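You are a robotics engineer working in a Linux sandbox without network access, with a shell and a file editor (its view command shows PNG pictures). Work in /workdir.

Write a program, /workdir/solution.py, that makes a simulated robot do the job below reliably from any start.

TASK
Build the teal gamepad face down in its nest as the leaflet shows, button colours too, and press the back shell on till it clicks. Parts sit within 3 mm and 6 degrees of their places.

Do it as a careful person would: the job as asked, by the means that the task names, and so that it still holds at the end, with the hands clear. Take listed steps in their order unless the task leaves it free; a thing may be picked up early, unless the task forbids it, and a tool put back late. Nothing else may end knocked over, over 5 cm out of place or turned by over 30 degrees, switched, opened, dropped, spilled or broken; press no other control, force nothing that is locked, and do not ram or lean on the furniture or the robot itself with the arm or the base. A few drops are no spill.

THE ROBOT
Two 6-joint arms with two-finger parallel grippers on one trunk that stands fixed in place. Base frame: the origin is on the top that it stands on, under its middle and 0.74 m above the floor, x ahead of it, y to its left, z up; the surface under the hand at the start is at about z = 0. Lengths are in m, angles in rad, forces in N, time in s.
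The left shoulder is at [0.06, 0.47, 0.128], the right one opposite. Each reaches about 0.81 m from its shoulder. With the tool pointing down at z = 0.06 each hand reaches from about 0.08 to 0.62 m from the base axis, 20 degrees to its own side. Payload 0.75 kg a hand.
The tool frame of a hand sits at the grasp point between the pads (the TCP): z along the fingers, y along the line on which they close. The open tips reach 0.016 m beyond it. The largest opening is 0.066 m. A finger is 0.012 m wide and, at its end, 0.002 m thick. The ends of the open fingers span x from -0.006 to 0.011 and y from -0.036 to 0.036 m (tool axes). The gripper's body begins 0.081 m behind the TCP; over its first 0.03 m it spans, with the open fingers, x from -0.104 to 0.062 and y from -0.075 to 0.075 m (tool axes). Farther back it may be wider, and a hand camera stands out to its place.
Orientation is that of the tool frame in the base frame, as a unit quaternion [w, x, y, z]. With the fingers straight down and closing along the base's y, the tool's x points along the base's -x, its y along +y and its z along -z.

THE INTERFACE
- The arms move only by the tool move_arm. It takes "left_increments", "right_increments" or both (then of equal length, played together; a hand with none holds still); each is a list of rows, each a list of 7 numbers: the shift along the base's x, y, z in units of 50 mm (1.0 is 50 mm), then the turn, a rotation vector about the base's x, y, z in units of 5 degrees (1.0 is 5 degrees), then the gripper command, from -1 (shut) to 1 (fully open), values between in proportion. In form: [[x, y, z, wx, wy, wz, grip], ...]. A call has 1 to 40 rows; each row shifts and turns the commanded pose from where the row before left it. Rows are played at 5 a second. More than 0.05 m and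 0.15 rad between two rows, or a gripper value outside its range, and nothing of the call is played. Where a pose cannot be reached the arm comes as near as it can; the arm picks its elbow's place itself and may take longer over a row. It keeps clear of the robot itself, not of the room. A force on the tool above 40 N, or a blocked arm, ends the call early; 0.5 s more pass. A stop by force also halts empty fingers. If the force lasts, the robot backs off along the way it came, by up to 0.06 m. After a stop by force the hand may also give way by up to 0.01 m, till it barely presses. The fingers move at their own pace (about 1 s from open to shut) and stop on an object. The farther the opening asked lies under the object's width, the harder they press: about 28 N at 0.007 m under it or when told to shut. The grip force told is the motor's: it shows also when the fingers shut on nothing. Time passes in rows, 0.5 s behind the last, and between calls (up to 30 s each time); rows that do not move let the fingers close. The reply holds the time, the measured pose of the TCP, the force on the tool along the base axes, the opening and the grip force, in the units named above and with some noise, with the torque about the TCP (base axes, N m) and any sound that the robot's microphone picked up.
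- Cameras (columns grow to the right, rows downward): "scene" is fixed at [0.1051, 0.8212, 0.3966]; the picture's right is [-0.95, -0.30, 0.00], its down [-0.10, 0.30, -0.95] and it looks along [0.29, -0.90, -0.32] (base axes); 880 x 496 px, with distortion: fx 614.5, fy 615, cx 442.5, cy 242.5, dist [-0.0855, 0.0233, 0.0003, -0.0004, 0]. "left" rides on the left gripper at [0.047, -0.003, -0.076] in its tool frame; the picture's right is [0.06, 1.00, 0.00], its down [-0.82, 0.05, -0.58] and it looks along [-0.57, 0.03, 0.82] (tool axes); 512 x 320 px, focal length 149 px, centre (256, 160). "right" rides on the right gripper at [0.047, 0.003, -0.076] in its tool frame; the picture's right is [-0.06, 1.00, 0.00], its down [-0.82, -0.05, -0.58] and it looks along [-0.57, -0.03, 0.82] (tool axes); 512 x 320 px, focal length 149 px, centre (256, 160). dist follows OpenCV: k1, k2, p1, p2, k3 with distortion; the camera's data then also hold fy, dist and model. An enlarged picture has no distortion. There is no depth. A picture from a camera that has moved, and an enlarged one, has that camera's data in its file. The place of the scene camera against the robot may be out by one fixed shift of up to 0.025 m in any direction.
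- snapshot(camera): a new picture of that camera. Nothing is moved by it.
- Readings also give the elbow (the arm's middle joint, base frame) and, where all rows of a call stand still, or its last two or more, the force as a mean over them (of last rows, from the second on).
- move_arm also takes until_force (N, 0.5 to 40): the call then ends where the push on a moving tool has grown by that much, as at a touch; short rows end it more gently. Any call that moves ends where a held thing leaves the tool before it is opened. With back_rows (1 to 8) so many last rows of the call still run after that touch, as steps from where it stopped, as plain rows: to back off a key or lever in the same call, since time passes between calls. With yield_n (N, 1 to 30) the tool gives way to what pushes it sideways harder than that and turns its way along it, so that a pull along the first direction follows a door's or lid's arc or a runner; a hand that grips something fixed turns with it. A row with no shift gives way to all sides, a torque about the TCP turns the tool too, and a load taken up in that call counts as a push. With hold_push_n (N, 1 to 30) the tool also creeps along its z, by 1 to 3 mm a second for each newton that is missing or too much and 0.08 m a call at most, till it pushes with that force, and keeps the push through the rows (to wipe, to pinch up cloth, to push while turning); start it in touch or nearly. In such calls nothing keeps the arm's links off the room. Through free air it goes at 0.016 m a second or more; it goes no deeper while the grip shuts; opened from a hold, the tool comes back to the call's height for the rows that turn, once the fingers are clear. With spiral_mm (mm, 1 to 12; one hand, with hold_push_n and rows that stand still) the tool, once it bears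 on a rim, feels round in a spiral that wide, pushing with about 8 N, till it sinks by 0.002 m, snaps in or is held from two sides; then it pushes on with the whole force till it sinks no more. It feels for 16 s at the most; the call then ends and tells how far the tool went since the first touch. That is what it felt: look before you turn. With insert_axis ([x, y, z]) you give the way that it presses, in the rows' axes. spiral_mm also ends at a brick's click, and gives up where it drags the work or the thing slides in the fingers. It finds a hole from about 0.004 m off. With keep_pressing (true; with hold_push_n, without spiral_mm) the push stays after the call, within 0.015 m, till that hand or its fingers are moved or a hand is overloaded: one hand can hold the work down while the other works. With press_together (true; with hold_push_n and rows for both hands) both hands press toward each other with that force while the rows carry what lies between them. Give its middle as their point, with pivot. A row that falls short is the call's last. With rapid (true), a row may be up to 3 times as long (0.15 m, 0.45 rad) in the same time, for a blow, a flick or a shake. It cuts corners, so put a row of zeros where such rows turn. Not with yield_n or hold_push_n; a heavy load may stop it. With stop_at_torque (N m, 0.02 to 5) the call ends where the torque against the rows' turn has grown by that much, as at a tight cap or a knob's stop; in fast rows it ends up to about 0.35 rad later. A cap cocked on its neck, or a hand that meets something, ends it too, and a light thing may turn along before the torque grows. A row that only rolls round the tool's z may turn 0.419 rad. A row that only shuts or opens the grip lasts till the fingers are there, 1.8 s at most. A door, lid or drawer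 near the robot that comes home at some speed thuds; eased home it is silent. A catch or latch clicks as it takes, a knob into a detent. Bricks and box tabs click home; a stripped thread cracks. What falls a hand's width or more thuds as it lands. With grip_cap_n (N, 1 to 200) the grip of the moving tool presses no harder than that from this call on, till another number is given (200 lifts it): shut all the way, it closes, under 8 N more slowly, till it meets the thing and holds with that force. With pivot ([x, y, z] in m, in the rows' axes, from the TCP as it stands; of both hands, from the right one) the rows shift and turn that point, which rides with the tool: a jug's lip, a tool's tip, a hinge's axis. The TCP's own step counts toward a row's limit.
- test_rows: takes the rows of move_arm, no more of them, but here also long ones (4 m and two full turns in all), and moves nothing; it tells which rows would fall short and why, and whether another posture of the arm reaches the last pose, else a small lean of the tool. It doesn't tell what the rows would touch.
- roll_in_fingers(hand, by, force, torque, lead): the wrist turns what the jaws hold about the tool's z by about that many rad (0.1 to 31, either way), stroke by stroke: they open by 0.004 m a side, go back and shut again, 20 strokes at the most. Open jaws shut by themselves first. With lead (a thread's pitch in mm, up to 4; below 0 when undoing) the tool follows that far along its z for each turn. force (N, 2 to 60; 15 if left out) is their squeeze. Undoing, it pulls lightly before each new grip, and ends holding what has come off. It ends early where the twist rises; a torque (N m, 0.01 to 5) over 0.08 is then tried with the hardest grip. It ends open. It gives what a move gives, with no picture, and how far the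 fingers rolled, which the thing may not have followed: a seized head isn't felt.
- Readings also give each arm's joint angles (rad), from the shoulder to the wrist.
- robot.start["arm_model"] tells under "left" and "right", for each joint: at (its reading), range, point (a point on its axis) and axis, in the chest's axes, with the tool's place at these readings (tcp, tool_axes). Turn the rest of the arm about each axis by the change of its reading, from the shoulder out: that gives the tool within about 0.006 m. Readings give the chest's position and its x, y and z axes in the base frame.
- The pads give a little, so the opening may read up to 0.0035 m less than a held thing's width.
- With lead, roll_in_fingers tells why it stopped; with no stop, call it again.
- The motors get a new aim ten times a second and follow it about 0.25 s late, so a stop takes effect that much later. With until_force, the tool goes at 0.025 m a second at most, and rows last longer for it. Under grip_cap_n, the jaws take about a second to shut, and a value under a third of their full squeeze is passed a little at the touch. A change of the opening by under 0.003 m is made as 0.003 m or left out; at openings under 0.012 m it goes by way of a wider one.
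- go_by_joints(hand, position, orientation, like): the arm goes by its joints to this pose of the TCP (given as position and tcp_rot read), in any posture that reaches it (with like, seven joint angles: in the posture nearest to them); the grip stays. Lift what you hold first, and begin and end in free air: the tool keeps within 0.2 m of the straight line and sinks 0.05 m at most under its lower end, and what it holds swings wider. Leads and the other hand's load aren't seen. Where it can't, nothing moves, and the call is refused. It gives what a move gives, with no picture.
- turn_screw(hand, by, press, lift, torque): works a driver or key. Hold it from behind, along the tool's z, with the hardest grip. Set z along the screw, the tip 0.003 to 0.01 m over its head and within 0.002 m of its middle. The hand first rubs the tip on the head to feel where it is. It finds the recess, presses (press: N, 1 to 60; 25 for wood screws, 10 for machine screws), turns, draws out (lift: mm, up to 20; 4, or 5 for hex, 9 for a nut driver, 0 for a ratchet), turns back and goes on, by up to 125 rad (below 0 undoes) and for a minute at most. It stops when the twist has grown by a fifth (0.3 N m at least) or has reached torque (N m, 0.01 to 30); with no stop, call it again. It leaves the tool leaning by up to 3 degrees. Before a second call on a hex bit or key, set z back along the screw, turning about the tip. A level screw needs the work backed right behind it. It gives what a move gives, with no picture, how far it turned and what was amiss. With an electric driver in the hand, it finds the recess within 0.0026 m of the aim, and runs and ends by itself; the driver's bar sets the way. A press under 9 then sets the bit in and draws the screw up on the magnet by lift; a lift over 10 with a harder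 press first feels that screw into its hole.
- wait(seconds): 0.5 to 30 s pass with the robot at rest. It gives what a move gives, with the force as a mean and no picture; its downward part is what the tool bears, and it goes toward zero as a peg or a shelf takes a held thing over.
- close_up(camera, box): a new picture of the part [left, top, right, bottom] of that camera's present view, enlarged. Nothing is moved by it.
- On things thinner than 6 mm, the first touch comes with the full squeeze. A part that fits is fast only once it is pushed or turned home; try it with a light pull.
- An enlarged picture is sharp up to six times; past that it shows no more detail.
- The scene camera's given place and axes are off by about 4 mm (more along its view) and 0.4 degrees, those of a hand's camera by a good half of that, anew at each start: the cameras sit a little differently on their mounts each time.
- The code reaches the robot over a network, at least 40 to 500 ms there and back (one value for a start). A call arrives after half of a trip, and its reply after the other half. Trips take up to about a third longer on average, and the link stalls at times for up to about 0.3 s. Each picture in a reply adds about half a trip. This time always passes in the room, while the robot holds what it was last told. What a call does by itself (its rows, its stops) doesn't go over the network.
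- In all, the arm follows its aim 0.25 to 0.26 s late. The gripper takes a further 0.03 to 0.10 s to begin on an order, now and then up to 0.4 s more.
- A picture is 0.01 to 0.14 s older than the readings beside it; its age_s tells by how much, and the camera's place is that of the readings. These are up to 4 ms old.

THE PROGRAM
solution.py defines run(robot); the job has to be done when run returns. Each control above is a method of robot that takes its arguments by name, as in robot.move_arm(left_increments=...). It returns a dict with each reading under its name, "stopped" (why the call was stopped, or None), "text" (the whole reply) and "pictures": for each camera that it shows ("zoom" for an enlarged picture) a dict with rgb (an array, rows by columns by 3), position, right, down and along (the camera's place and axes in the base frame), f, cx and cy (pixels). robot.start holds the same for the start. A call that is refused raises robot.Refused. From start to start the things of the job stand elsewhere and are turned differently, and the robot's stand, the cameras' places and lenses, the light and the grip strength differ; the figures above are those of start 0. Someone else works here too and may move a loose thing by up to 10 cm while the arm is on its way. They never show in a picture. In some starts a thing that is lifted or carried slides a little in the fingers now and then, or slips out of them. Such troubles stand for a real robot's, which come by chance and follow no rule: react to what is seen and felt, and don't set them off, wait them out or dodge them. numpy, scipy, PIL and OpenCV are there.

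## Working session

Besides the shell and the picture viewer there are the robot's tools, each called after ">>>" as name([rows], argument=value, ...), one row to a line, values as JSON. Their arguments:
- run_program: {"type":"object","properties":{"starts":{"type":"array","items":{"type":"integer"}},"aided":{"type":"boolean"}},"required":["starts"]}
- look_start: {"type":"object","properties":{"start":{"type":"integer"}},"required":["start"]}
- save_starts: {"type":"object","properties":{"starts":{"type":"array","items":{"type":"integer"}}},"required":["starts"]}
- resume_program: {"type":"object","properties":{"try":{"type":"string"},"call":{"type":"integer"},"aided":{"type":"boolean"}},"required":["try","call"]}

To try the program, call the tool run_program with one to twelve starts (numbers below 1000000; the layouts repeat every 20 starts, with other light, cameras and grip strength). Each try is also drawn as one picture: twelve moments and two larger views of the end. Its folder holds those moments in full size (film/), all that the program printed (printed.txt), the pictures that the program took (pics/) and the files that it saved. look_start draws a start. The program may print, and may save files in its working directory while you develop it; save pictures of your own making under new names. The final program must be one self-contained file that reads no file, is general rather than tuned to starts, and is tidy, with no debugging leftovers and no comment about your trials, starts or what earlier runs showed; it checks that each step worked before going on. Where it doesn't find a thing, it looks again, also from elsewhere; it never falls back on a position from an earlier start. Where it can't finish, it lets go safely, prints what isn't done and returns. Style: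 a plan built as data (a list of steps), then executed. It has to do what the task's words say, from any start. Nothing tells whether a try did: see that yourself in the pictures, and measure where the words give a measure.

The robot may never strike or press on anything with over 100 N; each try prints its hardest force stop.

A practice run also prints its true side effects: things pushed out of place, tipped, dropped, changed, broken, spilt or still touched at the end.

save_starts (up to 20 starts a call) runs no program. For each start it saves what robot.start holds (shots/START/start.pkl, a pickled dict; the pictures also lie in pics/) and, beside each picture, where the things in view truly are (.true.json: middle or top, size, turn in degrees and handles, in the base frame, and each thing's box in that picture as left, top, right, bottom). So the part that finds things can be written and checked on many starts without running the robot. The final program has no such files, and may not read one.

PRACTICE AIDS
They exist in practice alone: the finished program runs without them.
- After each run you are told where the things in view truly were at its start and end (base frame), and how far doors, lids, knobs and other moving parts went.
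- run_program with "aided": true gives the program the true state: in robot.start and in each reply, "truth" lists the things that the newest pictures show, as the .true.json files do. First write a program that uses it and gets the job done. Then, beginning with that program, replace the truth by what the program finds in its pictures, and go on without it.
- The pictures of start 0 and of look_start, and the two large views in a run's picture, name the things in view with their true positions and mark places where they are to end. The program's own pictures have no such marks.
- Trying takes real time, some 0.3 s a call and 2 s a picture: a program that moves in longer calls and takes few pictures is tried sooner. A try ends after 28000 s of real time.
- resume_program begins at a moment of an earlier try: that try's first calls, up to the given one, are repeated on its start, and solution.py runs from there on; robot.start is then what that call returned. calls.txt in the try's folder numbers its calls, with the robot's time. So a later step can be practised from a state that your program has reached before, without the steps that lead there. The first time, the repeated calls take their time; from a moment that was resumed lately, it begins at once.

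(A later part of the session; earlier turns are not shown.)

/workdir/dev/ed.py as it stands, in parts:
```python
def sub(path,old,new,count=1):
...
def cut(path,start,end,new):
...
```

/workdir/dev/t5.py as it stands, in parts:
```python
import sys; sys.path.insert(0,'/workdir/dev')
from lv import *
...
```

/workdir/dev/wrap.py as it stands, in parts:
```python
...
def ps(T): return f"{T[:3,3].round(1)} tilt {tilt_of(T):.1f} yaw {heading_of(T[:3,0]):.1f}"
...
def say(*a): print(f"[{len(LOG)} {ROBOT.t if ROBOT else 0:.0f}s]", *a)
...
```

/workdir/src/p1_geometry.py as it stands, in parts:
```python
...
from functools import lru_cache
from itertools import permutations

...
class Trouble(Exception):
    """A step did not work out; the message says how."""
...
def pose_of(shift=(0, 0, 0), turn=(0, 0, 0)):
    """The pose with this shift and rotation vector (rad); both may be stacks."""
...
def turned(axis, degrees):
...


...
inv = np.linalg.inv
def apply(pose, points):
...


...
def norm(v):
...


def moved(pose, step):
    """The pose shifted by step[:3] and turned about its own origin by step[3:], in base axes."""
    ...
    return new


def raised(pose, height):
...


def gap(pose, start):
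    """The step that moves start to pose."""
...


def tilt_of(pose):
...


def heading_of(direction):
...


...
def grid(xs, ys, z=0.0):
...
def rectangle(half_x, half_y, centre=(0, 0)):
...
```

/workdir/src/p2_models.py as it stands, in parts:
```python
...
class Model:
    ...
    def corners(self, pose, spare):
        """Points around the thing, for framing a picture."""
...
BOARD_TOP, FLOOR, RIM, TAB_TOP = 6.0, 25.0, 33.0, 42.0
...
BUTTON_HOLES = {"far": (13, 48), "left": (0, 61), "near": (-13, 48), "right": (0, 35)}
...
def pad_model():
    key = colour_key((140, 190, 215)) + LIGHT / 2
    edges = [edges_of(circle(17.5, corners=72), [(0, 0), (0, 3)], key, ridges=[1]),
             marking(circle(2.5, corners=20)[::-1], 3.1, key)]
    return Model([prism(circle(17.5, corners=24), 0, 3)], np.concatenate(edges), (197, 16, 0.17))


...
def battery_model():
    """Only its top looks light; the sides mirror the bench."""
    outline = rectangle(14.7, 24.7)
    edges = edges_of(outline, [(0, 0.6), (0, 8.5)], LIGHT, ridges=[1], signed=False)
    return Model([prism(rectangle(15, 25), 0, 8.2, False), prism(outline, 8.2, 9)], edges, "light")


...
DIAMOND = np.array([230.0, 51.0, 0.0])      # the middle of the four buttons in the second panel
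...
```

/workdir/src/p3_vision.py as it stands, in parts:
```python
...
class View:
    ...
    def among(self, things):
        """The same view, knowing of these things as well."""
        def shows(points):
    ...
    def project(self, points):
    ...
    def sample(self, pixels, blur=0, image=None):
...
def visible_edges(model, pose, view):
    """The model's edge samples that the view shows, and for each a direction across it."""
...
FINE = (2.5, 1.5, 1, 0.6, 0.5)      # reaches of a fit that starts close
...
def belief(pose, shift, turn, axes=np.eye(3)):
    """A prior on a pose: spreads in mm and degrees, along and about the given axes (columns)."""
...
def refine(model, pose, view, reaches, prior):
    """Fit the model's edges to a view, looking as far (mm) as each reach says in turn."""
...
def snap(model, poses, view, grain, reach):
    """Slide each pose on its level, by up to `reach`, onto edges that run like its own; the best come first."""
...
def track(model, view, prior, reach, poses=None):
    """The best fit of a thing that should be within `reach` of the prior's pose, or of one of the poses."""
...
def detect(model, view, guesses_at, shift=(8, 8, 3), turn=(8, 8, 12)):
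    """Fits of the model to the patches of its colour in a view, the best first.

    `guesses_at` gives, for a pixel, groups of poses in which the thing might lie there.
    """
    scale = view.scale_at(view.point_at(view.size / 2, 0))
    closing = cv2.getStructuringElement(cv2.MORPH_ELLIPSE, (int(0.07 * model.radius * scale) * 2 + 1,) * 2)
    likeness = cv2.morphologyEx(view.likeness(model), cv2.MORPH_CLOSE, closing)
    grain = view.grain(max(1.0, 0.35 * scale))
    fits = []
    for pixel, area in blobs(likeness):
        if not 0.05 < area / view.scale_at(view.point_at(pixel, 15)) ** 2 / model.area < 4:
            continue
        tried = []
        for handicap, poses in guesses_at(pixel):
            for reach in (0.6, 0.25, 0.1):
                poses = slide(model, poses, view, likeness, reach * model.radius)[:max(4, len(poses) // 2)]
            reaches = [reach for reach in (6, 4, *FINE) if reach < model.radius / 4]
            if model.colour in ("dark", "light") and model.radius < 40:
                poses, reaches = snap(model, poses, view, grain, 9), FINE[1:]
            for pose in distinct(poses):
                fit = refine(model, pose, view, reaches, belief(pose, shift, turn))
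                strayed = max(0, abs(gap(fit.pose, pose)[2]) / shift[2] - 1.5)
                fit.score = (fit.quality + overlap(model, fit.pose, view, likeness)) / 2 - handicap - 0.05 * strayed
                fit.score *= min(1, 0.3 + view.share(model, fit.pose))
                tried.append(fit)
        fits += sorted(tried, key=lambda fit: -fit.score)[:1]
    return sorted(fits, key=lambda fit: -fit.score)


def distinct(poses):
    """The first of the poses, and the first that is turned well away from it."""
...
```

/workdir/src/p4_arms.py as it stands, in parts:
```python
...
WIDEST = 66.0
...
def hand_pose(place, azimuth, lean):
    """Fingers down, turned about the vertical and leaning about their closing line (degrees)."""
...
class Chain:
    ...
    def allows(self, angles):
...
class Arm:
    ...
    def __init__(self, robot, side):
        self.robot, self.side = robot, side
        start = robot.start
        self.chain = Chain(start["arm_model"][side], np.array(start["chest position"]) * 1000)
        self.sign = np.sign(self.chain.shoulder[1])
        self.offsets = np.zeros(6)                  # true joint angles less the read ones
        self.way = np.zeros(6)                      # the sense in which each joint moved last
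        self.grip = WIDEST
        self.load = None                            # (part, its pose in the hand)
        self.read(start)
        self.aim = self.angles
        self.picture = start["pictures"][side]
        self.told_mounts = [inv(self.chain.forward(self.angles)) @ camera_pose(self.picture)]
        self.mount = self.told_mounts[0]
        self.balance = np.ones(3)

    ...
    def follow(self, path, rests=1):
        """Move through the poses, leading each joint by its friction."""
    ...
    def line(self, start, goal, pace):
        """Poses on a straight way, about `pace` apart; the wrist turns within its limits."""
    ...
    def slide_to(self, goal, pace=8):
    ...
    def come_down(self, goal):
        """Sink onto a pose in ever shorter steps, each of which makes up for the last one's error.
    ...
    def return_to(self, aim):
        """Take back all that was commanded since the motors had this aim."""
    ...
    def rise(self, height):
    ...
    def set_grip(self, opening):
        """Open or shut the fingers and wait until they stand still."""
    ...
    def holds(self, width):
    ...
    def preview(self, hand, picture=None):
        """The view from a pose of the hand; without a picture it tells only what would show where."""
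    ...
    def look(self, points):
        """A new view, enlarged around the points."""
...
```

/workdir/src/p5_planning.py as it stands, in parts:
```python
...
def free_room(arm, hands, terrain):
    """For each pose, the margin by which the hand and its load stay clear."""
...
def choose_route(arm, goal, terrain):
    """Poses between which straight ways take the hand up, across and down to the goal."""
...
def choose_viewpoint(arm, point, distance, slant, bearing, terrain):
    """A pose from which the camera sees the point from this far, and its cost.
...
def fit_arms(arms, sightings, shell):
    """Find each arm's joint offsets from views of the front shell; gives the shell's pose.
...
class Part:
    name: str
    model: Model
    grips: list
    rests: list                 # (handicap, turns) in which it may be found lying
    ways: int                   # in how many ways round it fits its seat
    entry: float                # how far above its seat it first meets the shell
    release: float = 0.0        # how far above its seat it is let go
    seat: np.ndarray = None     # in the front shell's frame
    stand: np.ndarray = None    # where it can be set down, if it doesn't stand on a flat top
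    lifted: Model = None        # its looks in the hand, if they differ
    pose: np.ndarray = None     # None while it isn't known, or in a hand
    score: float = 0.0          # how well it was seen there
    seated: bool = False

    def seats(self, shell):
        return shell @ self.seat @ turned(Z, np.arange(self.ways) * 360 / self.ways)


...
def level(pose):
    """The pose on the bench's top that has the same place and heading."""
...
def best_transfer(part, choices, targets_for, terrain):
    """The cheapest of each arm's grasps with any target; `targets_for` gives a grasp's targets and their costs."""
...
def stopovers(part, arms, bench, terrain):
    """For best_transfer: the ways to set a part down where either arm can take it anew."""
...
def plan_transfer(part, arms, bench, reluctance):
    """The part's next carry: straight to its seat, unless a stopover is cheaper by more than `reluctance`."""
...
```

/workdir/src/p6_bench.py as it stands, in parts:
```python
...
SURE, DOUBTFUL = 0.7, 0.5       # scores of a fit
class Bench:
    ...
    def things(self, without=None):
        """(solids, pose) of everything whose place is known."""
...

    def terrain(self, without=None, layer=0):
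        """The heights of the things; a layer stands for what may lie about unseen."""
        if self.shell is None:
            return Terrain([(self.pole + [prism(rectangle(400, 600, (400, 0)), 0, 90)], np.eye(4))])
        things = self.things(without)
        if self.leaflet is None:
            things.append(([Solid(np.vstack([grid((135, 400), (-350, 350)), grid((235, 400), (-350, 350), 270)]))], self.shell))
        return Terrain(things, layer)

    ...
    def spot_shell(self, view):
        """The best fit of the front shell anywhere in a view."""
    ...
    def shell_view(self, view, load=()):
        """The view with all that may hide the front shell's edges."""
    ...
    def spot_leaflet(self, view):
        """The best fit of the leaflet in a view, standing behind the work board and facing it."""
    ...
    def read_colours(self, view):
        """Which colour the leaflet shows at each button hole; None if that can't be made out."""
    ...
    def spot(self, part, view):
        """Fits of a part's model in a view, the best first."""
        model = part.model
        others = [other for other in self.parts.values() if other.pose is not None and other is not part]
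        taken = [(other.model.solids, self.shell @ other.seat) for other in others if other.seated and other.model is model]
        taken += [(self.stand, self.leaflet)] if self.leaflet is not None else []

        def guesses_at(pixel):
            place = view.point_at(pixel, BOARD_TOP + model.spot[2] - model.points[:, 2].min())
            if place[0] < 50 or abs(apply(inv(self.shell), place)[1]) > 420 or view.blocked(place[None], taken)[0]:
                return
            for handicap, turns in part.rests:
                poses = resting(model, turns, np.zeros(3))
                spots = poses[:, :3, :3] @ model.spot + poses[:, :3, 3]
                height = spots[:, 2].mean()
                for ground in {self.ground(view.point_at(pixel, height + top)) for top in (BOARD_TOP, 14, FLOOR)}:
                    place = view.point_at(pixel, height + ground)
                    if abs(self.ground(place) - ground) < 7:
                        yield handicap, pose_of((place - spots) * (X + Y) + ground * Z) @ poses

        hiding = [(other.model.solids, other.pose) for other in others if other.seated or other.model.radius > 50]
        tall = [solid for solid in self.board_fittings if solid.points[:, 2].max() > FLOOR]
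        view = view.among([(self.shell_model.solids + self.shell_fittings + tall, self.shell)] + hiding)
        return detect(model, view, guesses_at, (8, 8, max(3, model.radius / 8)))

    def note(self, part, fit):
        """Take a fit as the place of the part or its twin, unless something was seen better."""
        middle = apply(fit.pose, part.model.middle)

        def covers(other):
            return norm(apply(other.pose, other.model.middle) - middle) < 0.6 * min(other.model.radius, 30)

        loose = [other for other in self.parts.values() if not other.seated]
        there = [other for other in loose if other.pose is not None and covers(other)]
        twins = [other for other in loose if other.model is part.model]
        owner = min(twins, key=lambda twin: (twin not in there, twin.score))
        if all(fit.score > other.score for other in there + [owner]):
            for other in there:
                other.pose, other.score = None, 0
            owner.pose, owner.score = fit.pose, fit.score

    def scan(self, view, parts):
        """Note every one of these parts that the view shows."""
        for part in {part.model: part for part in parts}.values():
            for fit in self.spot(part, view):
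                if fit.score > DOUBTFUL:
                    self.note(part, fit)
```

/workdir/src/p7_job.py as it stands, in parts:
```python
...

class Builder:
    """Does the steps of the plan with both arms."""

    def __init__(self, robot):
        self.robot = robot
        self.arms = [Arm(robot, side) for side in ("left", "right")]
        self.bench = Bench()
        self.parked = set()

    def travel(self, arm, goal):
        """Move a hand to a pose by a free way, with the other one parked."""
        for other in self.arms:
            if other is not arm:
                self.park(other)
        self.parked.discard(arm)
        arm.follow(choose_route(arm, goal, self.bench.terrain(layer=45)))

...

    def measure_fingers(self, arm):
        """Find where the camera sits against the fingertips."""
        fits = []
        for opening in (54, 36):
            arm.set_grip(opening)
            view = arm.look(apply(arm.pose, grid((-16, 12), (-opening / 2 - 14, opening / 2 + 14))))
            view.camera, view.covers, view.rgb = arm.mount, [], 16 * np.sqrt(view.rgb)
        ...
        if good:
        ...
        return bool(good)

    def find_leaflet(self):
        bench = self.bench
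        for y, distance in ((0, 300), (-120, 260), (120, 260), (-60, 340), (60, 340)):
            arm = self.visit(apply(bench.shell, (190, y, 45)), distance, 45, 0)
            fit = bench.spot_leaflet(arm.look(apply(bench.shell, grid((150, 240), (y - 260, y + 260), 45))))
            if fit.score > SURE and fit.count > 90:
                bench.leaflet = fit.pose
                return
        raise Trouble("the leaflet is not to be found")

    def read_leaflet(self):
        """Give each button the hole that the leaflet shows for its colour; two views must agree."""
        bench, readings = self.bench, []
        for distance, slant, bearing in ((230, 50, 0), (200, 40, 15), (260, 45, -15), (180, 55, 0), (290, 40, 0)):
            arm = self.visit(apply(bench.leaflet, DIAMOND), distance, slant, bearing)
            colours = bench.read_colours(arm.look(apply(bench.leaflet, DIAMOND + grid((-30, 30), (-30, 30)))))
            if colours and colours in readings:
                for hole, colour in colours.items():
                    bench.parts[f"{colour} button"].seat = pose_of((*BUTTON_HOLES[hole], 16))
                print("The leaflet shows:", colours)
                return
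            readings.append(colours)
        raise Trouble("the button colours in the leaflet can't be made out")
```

```bash
cd /workdir; python3 - <<'E'
import sys; sys.path.insert(0,'/workdir/dev')
from ed import *
sub('p2_models.py','rectangle(14.7, 24.7)','rectangle(14.55, 24.55)')
sub('p2_models.py','(197, 16, 0.17)','(196, 12, 0.17)')
sub('p3_vision.py','''            if model.colour in ("dark", "light") and model.radius < 40:
                poses, reaches = snap(model, poses, view, grain, 9), FINE[1:]
            for pose in distinct(poses):
''','''            starts = [(pose, reaches) for pose in distinct(poses)]
            if model.radius < 40:
                starts += [(pose, FINE[2:]) for pose in snap(model, poses, view, grain, min(9, 0.6 * model.radius))[:1]]
            for pose, reaches in starts:
''')
cut('p7_job.py','    def travel','    def measure_fingers','''    def travel(self, arm, goal, exact=False):
        """Move a hand to a pose by a free way, with the other one parked."""
        for other in self.arms:
            if other is not arm:
                self.park(other)
        self.parked.discard(arm)
        stops = choose_route(arm, goal, self.bench.terrain(layer=45))
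        legs = [arm.line(start, end, 30) for start, end in zip(stops, stops[1:])]
        if legs:
            arm.follow(np.concatenate(legs[:-1] if exact and len(legs) > 1 else legs))
        if exact and len(legs) > 1:
            arm.slide_to(goal, 12)

    def park(self, arm):
        if arm not in self.parked:
            stops = choose_route(arm, hand_pose((260, 370 * arm.sign, 190), -20 * arm.sign, 0), self.bench.terrain(layer=45))
            arm.follow(np.concatenate([arm.line(start, end, 30) for start, end in zip(stops, stops[1:])]))
            self.parked.add(arm)

    def visits(self, point, sights, arms=None):
        """Bring a camera to each sight (distance, slant, bearing) of a point that is in reach; yields its arm."""
        for sight in sights:
            terrain = self.bench.terrain()
            options = [(*choose_viewpoint(arm, point, *sight, terrain), arm) for arm in arms or self.arms]
            hand, _, arm = min(options, key=lambda option: option[1] + 0.5 * (option[2] in self.parked))
            if hand is not None:
                arm.grip = WIDEST
                self.travel(arm, hand)
                yield arm

    # ---- getting to know the robot and the bench

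    def calibrate(self):
        """Measure each arm's camera mount and joint offsets on the front shell."""
        bench, sightings = self.bench, []
        for arm in self.arms:
            for x, y in ((270, 70), (220, 0), (330, 130), (180, 150)):
                self.travel(arm, hand_pose((x, y * arm.sign, 190), -25 * arm.sign, -10))
                fit = bench.spot_shell(arm.look(grid((0, 600), (-600, 600))))
                if fit.quality > 0.55 and self.measure_fingers(arm):
                    break
            else:
                raise Trouble(f"the {arm.side} camera does not find the front shell")
            if bench.shell is None:
                bench.shell = level(fit.pose)
            pose, whites = fit.pose, []
            sights = [(distance, slant, bearing * arm.sign) for distance, slant, bearing in CALIBRATION_SIGHTS]
            for _ in chain([arm], self.visits(apply(bench.shell, (-22, 0, RIM)), sights, [arm])):
                view = arm.look(bench.shell_model.corners(pose, 14))
                fit = refine(bench.shell_model, pose, view, (6, 4, *FINE), belief(pose, 10, 3))
                if fit.quality > 0.6:
                    sightings.append((arm, arm.angles, inv(view.camera) @ fit.pose))
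                    floor = view.sample(view.project(apply(fit.pose, grid(range(-2, 10, 2), range(-8, 9, 2), FLOOR)))[None])
                    whites.append(np.median(floor[0], 0))
                    pose = bench.shell = fit_arms(self.arms, sightings, bench.shell)
                if len(whites) == 5:
                    break
            if len(whites) < 3:
                raise Trouble(f"the {arm.side} arm could not be calibrated")
            arm.balance = 1 / np.median([white / white.mean() for white in whites], 0)

''')
cut('p7_job.py','    def find_leaflet',None,'''    def find_leaflet(self):
        bench = self.bench
        for y in (0, -120, 120):
            for arm in self.visits(apply(bench.shell, (190, y, 45)), [(290, 45, 0), (250, 35, 20)]):
                fit = bench.spot_leaflet(arm.look(apply(bench.shell, grid((150, 240), (y - 260, y + 260), 45))))
                if fit.quality > 0.65 and fit.count > 90:
                    bench.leaflet = fit.pose
                    return
        raise Trouble("the leaflet is not to be found")

    def read_leaflet(self):
        """Give each button the hole that the leaflet shows for its colour; two views must agree."""
        bench, readings = self.bench, []
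        sights = [(250, 55, 0), (290, 60, 15), (220, 50, -15), (330, 65, 0), (190, 45, 0), (370, 65, -10)]
        for arm in self.visits(apply(bench.leaflet, DIAMOND), sights):
            colours = bench.read_colours(arm.look(apply(bench.leaflet, DIAMOND + grid((-30, 30), (-30, 30)))))
            if colours and colours in readings:
                for hole, colour in colours.items():
                    bench.parts[f"{colour} button"].seat = pose_of((*BUTTON_HOLES[hole], 16))
                print("The leaflet shows:", colours)
                return
            readings.append(colours)
        raise Trouble("the button colours in the leaflet can't be made out")

    def search(self, wanted, near, passes):
        """Look over the bench, nearest places first, until the wanted parts have been seen well."""
        bench = self.bench
        for xs, ys, sight in passes:
            spots = list(apply(bench.shell, grid(xs, ys, 10)))
            while spots and any(part.score < SURE for part in wanted):
                near = spots.pop(int(np.argmin(np.linalg.norm((spots - near) * [1, 1.3, 0], axis=1))))
                for arm in self.visits(near, [sight]):
                    bench.scan(arm.look(near + grid((-85, 85), (-85, 85))))

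    def survey(self):
        start = [arm for arm in self.arms if arm not in self.parked][0].pose[:3, 3]
        self.search(self.bench.parts.values(), start, SEARCH_PASSES[:1])

    def locate(self, part):
        """See the part from close by; where it isn't there, search for it."""
        bench, model = self.bench, part.model
        for attempt in range(6):
            if part.pose is None:
                self.search([part], part.last_place, SEARCH_PASSES[attempt % 3:][:1])
            if part.pose is None:
                continue
            middle, distance = apply(part.pose, model.middle), 115 + model.radius
            facing = heading_of(-part.pose[:3, 2]) if 25 < tilt_of(part.pose) < 65 else None
            for arm in self.visits(middle, [(distance, 25, facing), (distance + 30, 5, None), (distance + 20, 35, 90)]):
                fits = bench.spot(part, arm.look(model.corners(part.pose, 25)))
                fits = [fit for fit in fits if fit.score > 0.6 and norm(apply(fit.pose, model.middle) - middle) < 15 + model.radius]
                if fits:
                    part.pose, part.score = fits[0].pose, fits[0].score
                    return
            part.lose(middle)
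        raise Trouble(f"the {part.name} is not to be found")

    # ---- handling the parts

    def pick(self, transfer):
        part, arm, model = transfer.part, transfer.arm, transfer.part.model
        grasp = inv(transfer.held)
        hand = part.pose @ grasp
        arm.grip = transfer.opening
        self.travel(arm, raised(hand, apply(part.pose, model.points)[:, 2].max() + 20 - hand[2, 3]), exact=True)
        view = arm.look(model.corners(part.pose, 10)).among(self.bench.things(without=part)[2:] + self.bench.nest())
        fit = track(model, view, belief(part.pose, (5, 5, 2), 3), 7)
        if fit.quality < 0.5:
            raise Trouble(f"the {part.name} is no longer where it was")
        part.pose = fit.pose
        arm.come_down(part.pose @ grasp)
        arm.set_grip(0)
        if not arm.holds(transfer.width):
            arm.set_grip(transfer.opening)
            arm.rise(30)
            raise Trouble(f"the fingers missed the {part.name}")
        transfer.held = moved(transfer.held, gap(inv(arm.pose) @ part.pose, transfer.held) * [1, 0, 1, 0, 1, 0])
        arm.load = transfer
        part.lose(hand[:3, 3])
        arm.rise(15 + part.entry)

    def measure_load(self, arm):
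        """Find how the part sits in the fingers now."""
        load, hand = arm.load, arm.pose
        model = load.part.lifted or load.part.model
        view = arm.look(model.corners(hand @ load.held, 7))
        expected = arm.pose @ load.held
        prior = belief(expected, (2, 0.6, 2), (1, 4, 3), arm.pose[:3, :3])
        fit = track(model, view, prior, 5)
        if load.part.lifted:
            turns = [fit.pose @ turned(Z, turn) for turn in range(-45, 45, 5)]
            fits = [refine(model, pose, view, FINE[2:], belief(pose, 0.5, (1, 1, 4))) for pose in turns]
            fit = max(fits, key=lambda fit: fit.quality)
        if fit.quality < 0.45 or not arm.holds(load.width):
            raise Trouble(f"the {load.part.name} has shifted in the fingers")
        load.held = inv(arm.pose) @ fit.pose

    def measure_shell(self, arm, hover):
        """The front shell's pose as this arm finds it, from as near to a pose as the load allows."""
        bench, load = self.bench, arm.load
        shifts = grid((0, -40, 40, -80, 80), (0, -40, 40, -80, 80), 12)
        shifts[0] = 0
        hands = pose_of(shifts) @ hover
        usable = arm.reaches(hands) & (free_room(arm, hands, bench.terrain()) >= 8) | ~shifts.any(1)

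        def view_with_load(view, hand):
            return bench.shell_view(view, [(load.part.model.solids, hand @ load.held)])

        merits = [min(150, len(visible_edges(bench.shell_model, bench.shell, view_with_load(arm.preview(hand), hand))[0]))
                  - 0.6 * norm(shift) for hand, shift in zip(hands[usable], shifts[usable])]
        for hand in hands[usable][np.argsort(merits)[::-1][:2]]:
            self.travel(arm, hand, exact=True)
            view = view_with_load(arm.look(bench.shell_model.corners(bench.shell, 6)), arm.pose)
            fit = track(bench.shell_model, view, belief(bench.shell, (3, 3, 1.5), (0.4, 0.4, 1.5)), 8)
            if fit.quality > 0.5 and fit.count > 40:
                return fit.pose
        raise Trouble("the front shell is not where it was")

    def insert(self, transfer):
        """Set the held part into its seat and let go; gives the seat's pose as this arm has it."""
        part, arm, bench = transfer.part, transfer.arm, self.bench
        if part.lifted:
            self.measure_load(arm)
            transfer.target = self.best_seat(transfer)
        seat = inv(bench.shell) @ raised(transfer.target, -part.release)
        hover = part.entry + 18
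        shell = self.measure_shell(arm, raised(bench.shell @ seat @ inv(transfer.held), hover))
        for attempt in range(4):
            above = raised(shell @ seat @ inv(transfer.held), hover)
            if norm(gap(above, arm.pose)[:3]) > 8:
                self.travel(arm, above, exact=True)
            self.measure_load(arm)
            goal = shell @ seat @ inv(transfer.held)
            start = arm.aim
            arm.come_down(raised(goal, part.entry + 1))
            if self.sink(arm, raised(goal, part.release)):
                self.let_go(arm)
                return shell @ seat
            arm.return_to(start)
        raise Trouble(f"the {part.name} does not go into its place")

    def best_seat(self, transfer):
        part, choice = transfer.part, (0, inv(transfer.held), transfer.width, transfer.opening)
        seats = raised(part.seats(self.bench.shell), part.release)
        best = best_transfer(part, {transfer.arm: [choice]}, lambda grasp: (seats, np.zeros(1)), self.bench.terrain())
        if best.arm is None:
            raise Trouble(f"the {part.name} can't be seated as it is held")
        return best.target

    def sink(self, arm, goal):
        """Go straight down to a pose's height, with a light push if need be; tells whether it got there."""
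        for extra in (0.5, 3, 6):
            arm.slide_to(raised(arm.pose, gap(goal, arm.pose)[2] - extra), 3)
            if gap(arm.pose, goal)[2] < 1.2:
                return True
        return False

    def let_go(self, arm):
        load, arm.load = arm.load, None
        load.part.pose = arm.pose @ load.held
        arm.set_grip(min(load.width + 5, WIDEST))
        arm.rise(apply(load.part.pose, load.part.model.points)[:, 2].max() + 18 - arm.pose[2, 3])

    def set_down(self, transfer):
        arm = transfer.arm
        self.travel(arm, raised(transfer.target @ inv(transfer.held), 25), exact=True)
        self.measure_load(arm)
        goal = transfer.target @ inv(transfer.held)
        arm.come_down(raised(goal, 2.5))
        self.sink(arm, raised(goal, -0.5))
        self.let_go(arm)

    def check(self, part, arm, seat):
        """Make sure by sight that the part sits in its seat."""
        arm.set_grip(WIDEST)
        view = arm.look(part.model.corners(seat, 8)).among(self.bench.things(without=part)[2:] + self.bench.nest())
        fit = track(part.model, view, belief(seat, 1.5, 4), 4)
        error = gap(fit.pose @ pose_of(part.model.middle), seat @ pose_of(part.model.middle))
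        part.pose = fit.pose
        if fit.quality < 0.45 or norm(error[:3]) > 2.4 or np.degrees(norm(error[3:5])) > 4.5:
            raise Trouble(f"the {part.name} does not sit right")
        part.seated = True

    def clear_hands(self):
        """After trouble: set down what is still held, and give up the place of what is not."""
        for arm in self.arms:
            if arm.load:
                load = arm.load
                if arm.holds(load.width):
                    terrain = self.bench.terrain()
                    choice = (0, inv(load.held), load.width, load.opening)
                    relay = best_transfer(load.part, {arm: [choice]}, stopovers(load.part, self.arms, self.bench, terrain), terrain)
                    load.target = relay.target
                    self.set_down(load)
                else:
                    load.part.lose(arm.pose[:3, 3])
                    arm.load = None

    def install(self, name):
        part = self.bench.parts[name]
        self.bench.sort_twins(part)
        stopovers_made = 0
        for _ in range(10):
            try:
                self.clear_hands()
                self.locate(part)
                transfer = plan_transfer(part, self.arms, self.bench, 2.5 + 4 * stopovers_made)
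                self.pick(transfer)
                if transfer.final:
                    self.check(part, transfer.arm, self.insert(transfer))
                    return
                self.set_down(transfer)
                stopovers_made += 1
            except Trouble as trouble:
                print(f"Trying again: {trouble}.")
        raise Trouble(f"the {name} could not be fitted")


PLAN = [("calibrate",), ("find_leaflet",), ("read_leaflet",), ("survey",)]
PLAN += [("install", name) for name in (
    "red button", "yellow button", "blue button", "green button", "cross", "left pad", "right pad",
    "left motor", "right motor", "main board", "battery", "back shell")]


def run(robot):
    builder = Builder(robot)
    for action, *arguments in PLAN:
        getattr(builder, action)(*arguments)
''')
sub('p7_job.py','''class Builder:''','''# Sights are (distance, slant from the vertical, bearing); a search pass adds where to look, around the nest.
CALIBRATION_SIGHTS = [(210, 30, -50), (190, 35, 20), (190, 25, -120), (170, 40, -70), (230, 30, -20), (230, 30, -90)]
SEARCH_PASSES = [((-150, -10, 125), range(-280, 281, 140), (245, 20, None)),
                 ((-200, -75, 50, 160), range(-350, 351, 140), (230, 15, 120)),
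                 ((-150, -10, 125), range(-420, 421, 140), (215, 35, -90))]


class Builder:''')
sub('p1_geometry.py','import permutations','import chain, permutations')
sub('p5_planning.py','''    seated: bool = False
''','''    last_place: np.ndarray = None
    seated: bool = False

    def lose(self, place):
        self.pose, self.score, self.last_place = None, 0.0, place
''')
cut('p6_bench.py','    def scan(',None,'''    def scan(self, view):
        """Note every loose part that the view shows."""
        for part in {part.model: part for part in self.parts.values() if not part.seated}.values():
            for fit in self.spot(part, view):
                if fit.score > DOUBTFUL:
                    self.note(part, fit)

    def sort_twins(self, part):
        """Of two like parts, let the one that lies farther left be the one for the left seat."""
        for twin in self.parts.values():
            if twin.model is part.model and not twin.seated and twin.pose is not None:
                if part.pose is None or (twin.pose[1, 3] - part.pose[1, 3]) * (part.seat[1, 3] - twin.seat[1, 3]) > 0:
                    (part.pose, part.score), (twin.pose, twin.score) = (twin.pose, twin.score), (part.pose, part.score)
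''')
sub('p6_bench.py','''    def terrain(self''','''    def nest(self):
        """The fixed things that stand high enough to hide a part."""
        tall = [solid for solid in self.board_fittings if solid.points[:, 2].max() > FLOOR]
        return [(self.shell_model.solids + self.shell_fittings + tall, self.shell)]

    def terrain(self''')
sub('p6_bench.py','''        tall = [solid for solid in self.board_fittings if solid.points[:, 2].max() > FLOOR]
        view = view.among([(self.shell_model.solids + self.shell_fittings + tall, self.shell)] + hiding)
''','''        view = view.among(self.nest() + hiding)
''')
sub('p6_bench.py','''                other.pose, other.score = None, 0
''','''                other.lose(middle)
''')
sub('p7_job.py','''        self.search(self.bench.parts.values(), start, SEARCH_PASSES[:1])''','''        for part in self.bench.parts.values():
            part.lose(self.bench.shell[:3, 3])
        self.search(self.bench.parts.values(), start, SEARCH_PASSES[:1])''')
sub('p4_arms.py','# (part, its pose in the hand)','# the transfer that is under way')
E
cat >> dev/wrap.py <<'E'

def _wrap(cls, name, after=None, before=None):
    f = getattr(cls, name) if cls else globals()[name]
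    def g(*a, **k):
        if before: before(*a, **k)
        r = f(*a, **k)
        if after: after(r, *a, **k)
        return r
    setattr(cls, name, g) if cls else globals().__setitem__(name, g)
D6 = np.array([1, 1, 1, 57.3, 57.3, 57.3])
def gs(g): return str((g*D6).round(1))
def hs(h): return f"az {heading_of(-h[:3,0]*1.0):.0f} lean {(180-tilt_of(h))*-np.sign(h[2,0])*-1:.0f}"
_wrap(Builder, 'calibrate', lambda r, s: say('shell', ps(s.bench.shell)))
_wrap(Builder, 'survey', lambda r, s: say('survey', *[f"{n}:{p.score:.2f}" for n, p in s.bench.parts.items()]))
_wrap(Builder, 'install', before=lambda s, n: say('=====', n))
_wrap(Builder, 'locate', lambda r, s, p: say('located', ps(p.pose), f"s{p.score:.2f}"))
_wrap(None, 'plan_transfer', lambda t, p, *a: say('plan', t.arm.side, 'final' if t.final else f'RELAY {t.target[:3,3].round()}', f"c{t.cost:.1f} w{t.width} o{t.opening}", 'pick', hs(p.pose@inv(t.held)), 'put', hs(t.target@inv(t.held))))
_wrap(None, 'track', lambda f, m, v, prior, *a: say(f'  track q{f.quality:.2f} n{f.count}', gs(gap(f.pose, prior[0]))))
_wrap(Arm, 'come_down', lambda r, s, g: say('  down', gs(gap(s.pose, g))))
_wrap(Arm, 'set_grip', lambda r, s, o: o == 0 and say(f'  grip {s.opening:.1f}'))
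_wrap(Builder, 'sink', lambda r, s, a, g: say('  sink', r, gs(gap(a.pose, g))))
E
sed -i 's/^_run = globals().get(.run.)/_run = globals().get("run")/' dev/wrap.py; dev/build.sh; python3 dev/t5.py contact 7 0; python3 dev/t4.py | grep -c BAD;  python3 dev/t4.py | awk '{ if (($2=="BAD" && $0 ~ /s0\.[5-9]/)) print }'
```

```text
7 85 contact pad s0.92 q0.88 n108 [-0.3 58.5  0. ] tilt 1 yaw 1 true 0 -90 0.1s ['0.89', '0.34']
7 87 contact pad s0.96 q0.95 n129 [-0.3  1.  -0.7] tilt 0 yaw -2 true 0 -90 0.1s ['0.58']
7 89 contact pad s0.96 q0.97 n128 [-1.  -0.6 -1.8] tilt 1 yaw 1 true 0 -90 0.1s ['0.73', '0.31']
7 97 contact pad s0.89 q0.85 n122 [ 0.3 -1.  -0.5] tilt 1 yaw -1 true 0 -90 0.1s ['0.53', '0.37']
7 99 contact pad s0.97 q0.96 n129 [-0.3  1.3  0. ] tilt 0 yaw -4 true 0 -90 0.1s ['0.94', '0.42']
7 101 contact pad s0.96 q0.97 n128 [-0.7 -0.5 -1.6] tilt 1 yaw 1 true 0 -90 0.1s ['0.62', '0.44']
67
1 BAD cross s0.53 q0.50 n132 [ 375. -249.   14.] tilt 7 yaw -3 
1 BAD battery s0.51 q0.48 n98 [ 208. -324.    3.] tilt 6 yaw 89 
3 BAD yellow button s0.62 q0.58 n85 [ 453. -172.    6.] tilt 10 yaw 0 
3 BAD green button s0.67 q0.57 n54 [361.  87.  10.] tilt 99 yaw -64 
3 BAD right motor s0.55 q0.32 n231 [316. -96.  16.] tilt 12 yaw 32 
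4 BAD yellow button s0.55 q0.68 n98 [ 455. -172.    6.] tilt 8 yaw 8 
4 BAD right motor s0.63 q0.39 n236 [312. -95.  16.] tilt 13 yaw -18 
4 BAD battery s0.68 q0.70 n135 [ 437. -225.   17.] tilt 10 yaw 179 
4 BAD battery s0.63 q0.64 n133 [256. -68.  31.] tilt 11 yaw 85 
4 BAD battery s0.54 q0.67 n158 [ 481. -174.   12.] tilt 27 yaw 2 
4 BAD battery s0.52 q0.67 n66 [281. -64.  29.] tilt 4 yaw 99 
5 BAD right motor s0.59 q0.47 n201 [321. -95.  16.] tilt 78 yaw -0 
6 BAD yellow button s0.53 q0.37 n110 [143. -37.   8.] tilt 70 yaw 40 
7 BAD right motor s0.58 q0.38 n252 [318. -89.  15.] tilt 3 yaw -162 
8 BAD battery s0.50 q0.56 n150 [311. -10.  30.] tilt 13 yaw -1 
13 BAD cross s0.50 q0.56 n56 [233. -59.  16.] tilt 18 yaw -2 
14 BAD battery s0.53 q0.57 n173 [474.  56.   8.] tilt 6 yaw 177 
15 BAD right motor s0.55 q0.45 n143 [309. -91.  15.] tilt 89 yaw -54 
15 BAD battery s0.54 q0.57 n103 [311.  -3.  31.] tilt 3 yaw 1 
16 BAD battery s0.63 q0.66 n92 [375. 201.  15.] tilt 4 yaw 0 
17 BAD cross s0.50 q0.56 n75 [236. -55.  16.] tilt 3 yaw 3 
17 BAD battery s0.62 q0.59 n181 [251.  70.  34.] tilt 5 yaw 93 
17 BAD battery s0.61 q0.61 n171 [435. 205.   9.] tilt 1 yaw -1 
17 BAD battery s0.50 q0.55 n59 [252. 258.  21.] tilt 4 yaw 5 
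19 BAD battery s0.50 q0.41 n109 [255. 251.  21.] tilt 4 yaw 76 
20 BAD battery s0.50 q0.91 n46 [264.  78.  31.] tilt 22 yaw 109 
```

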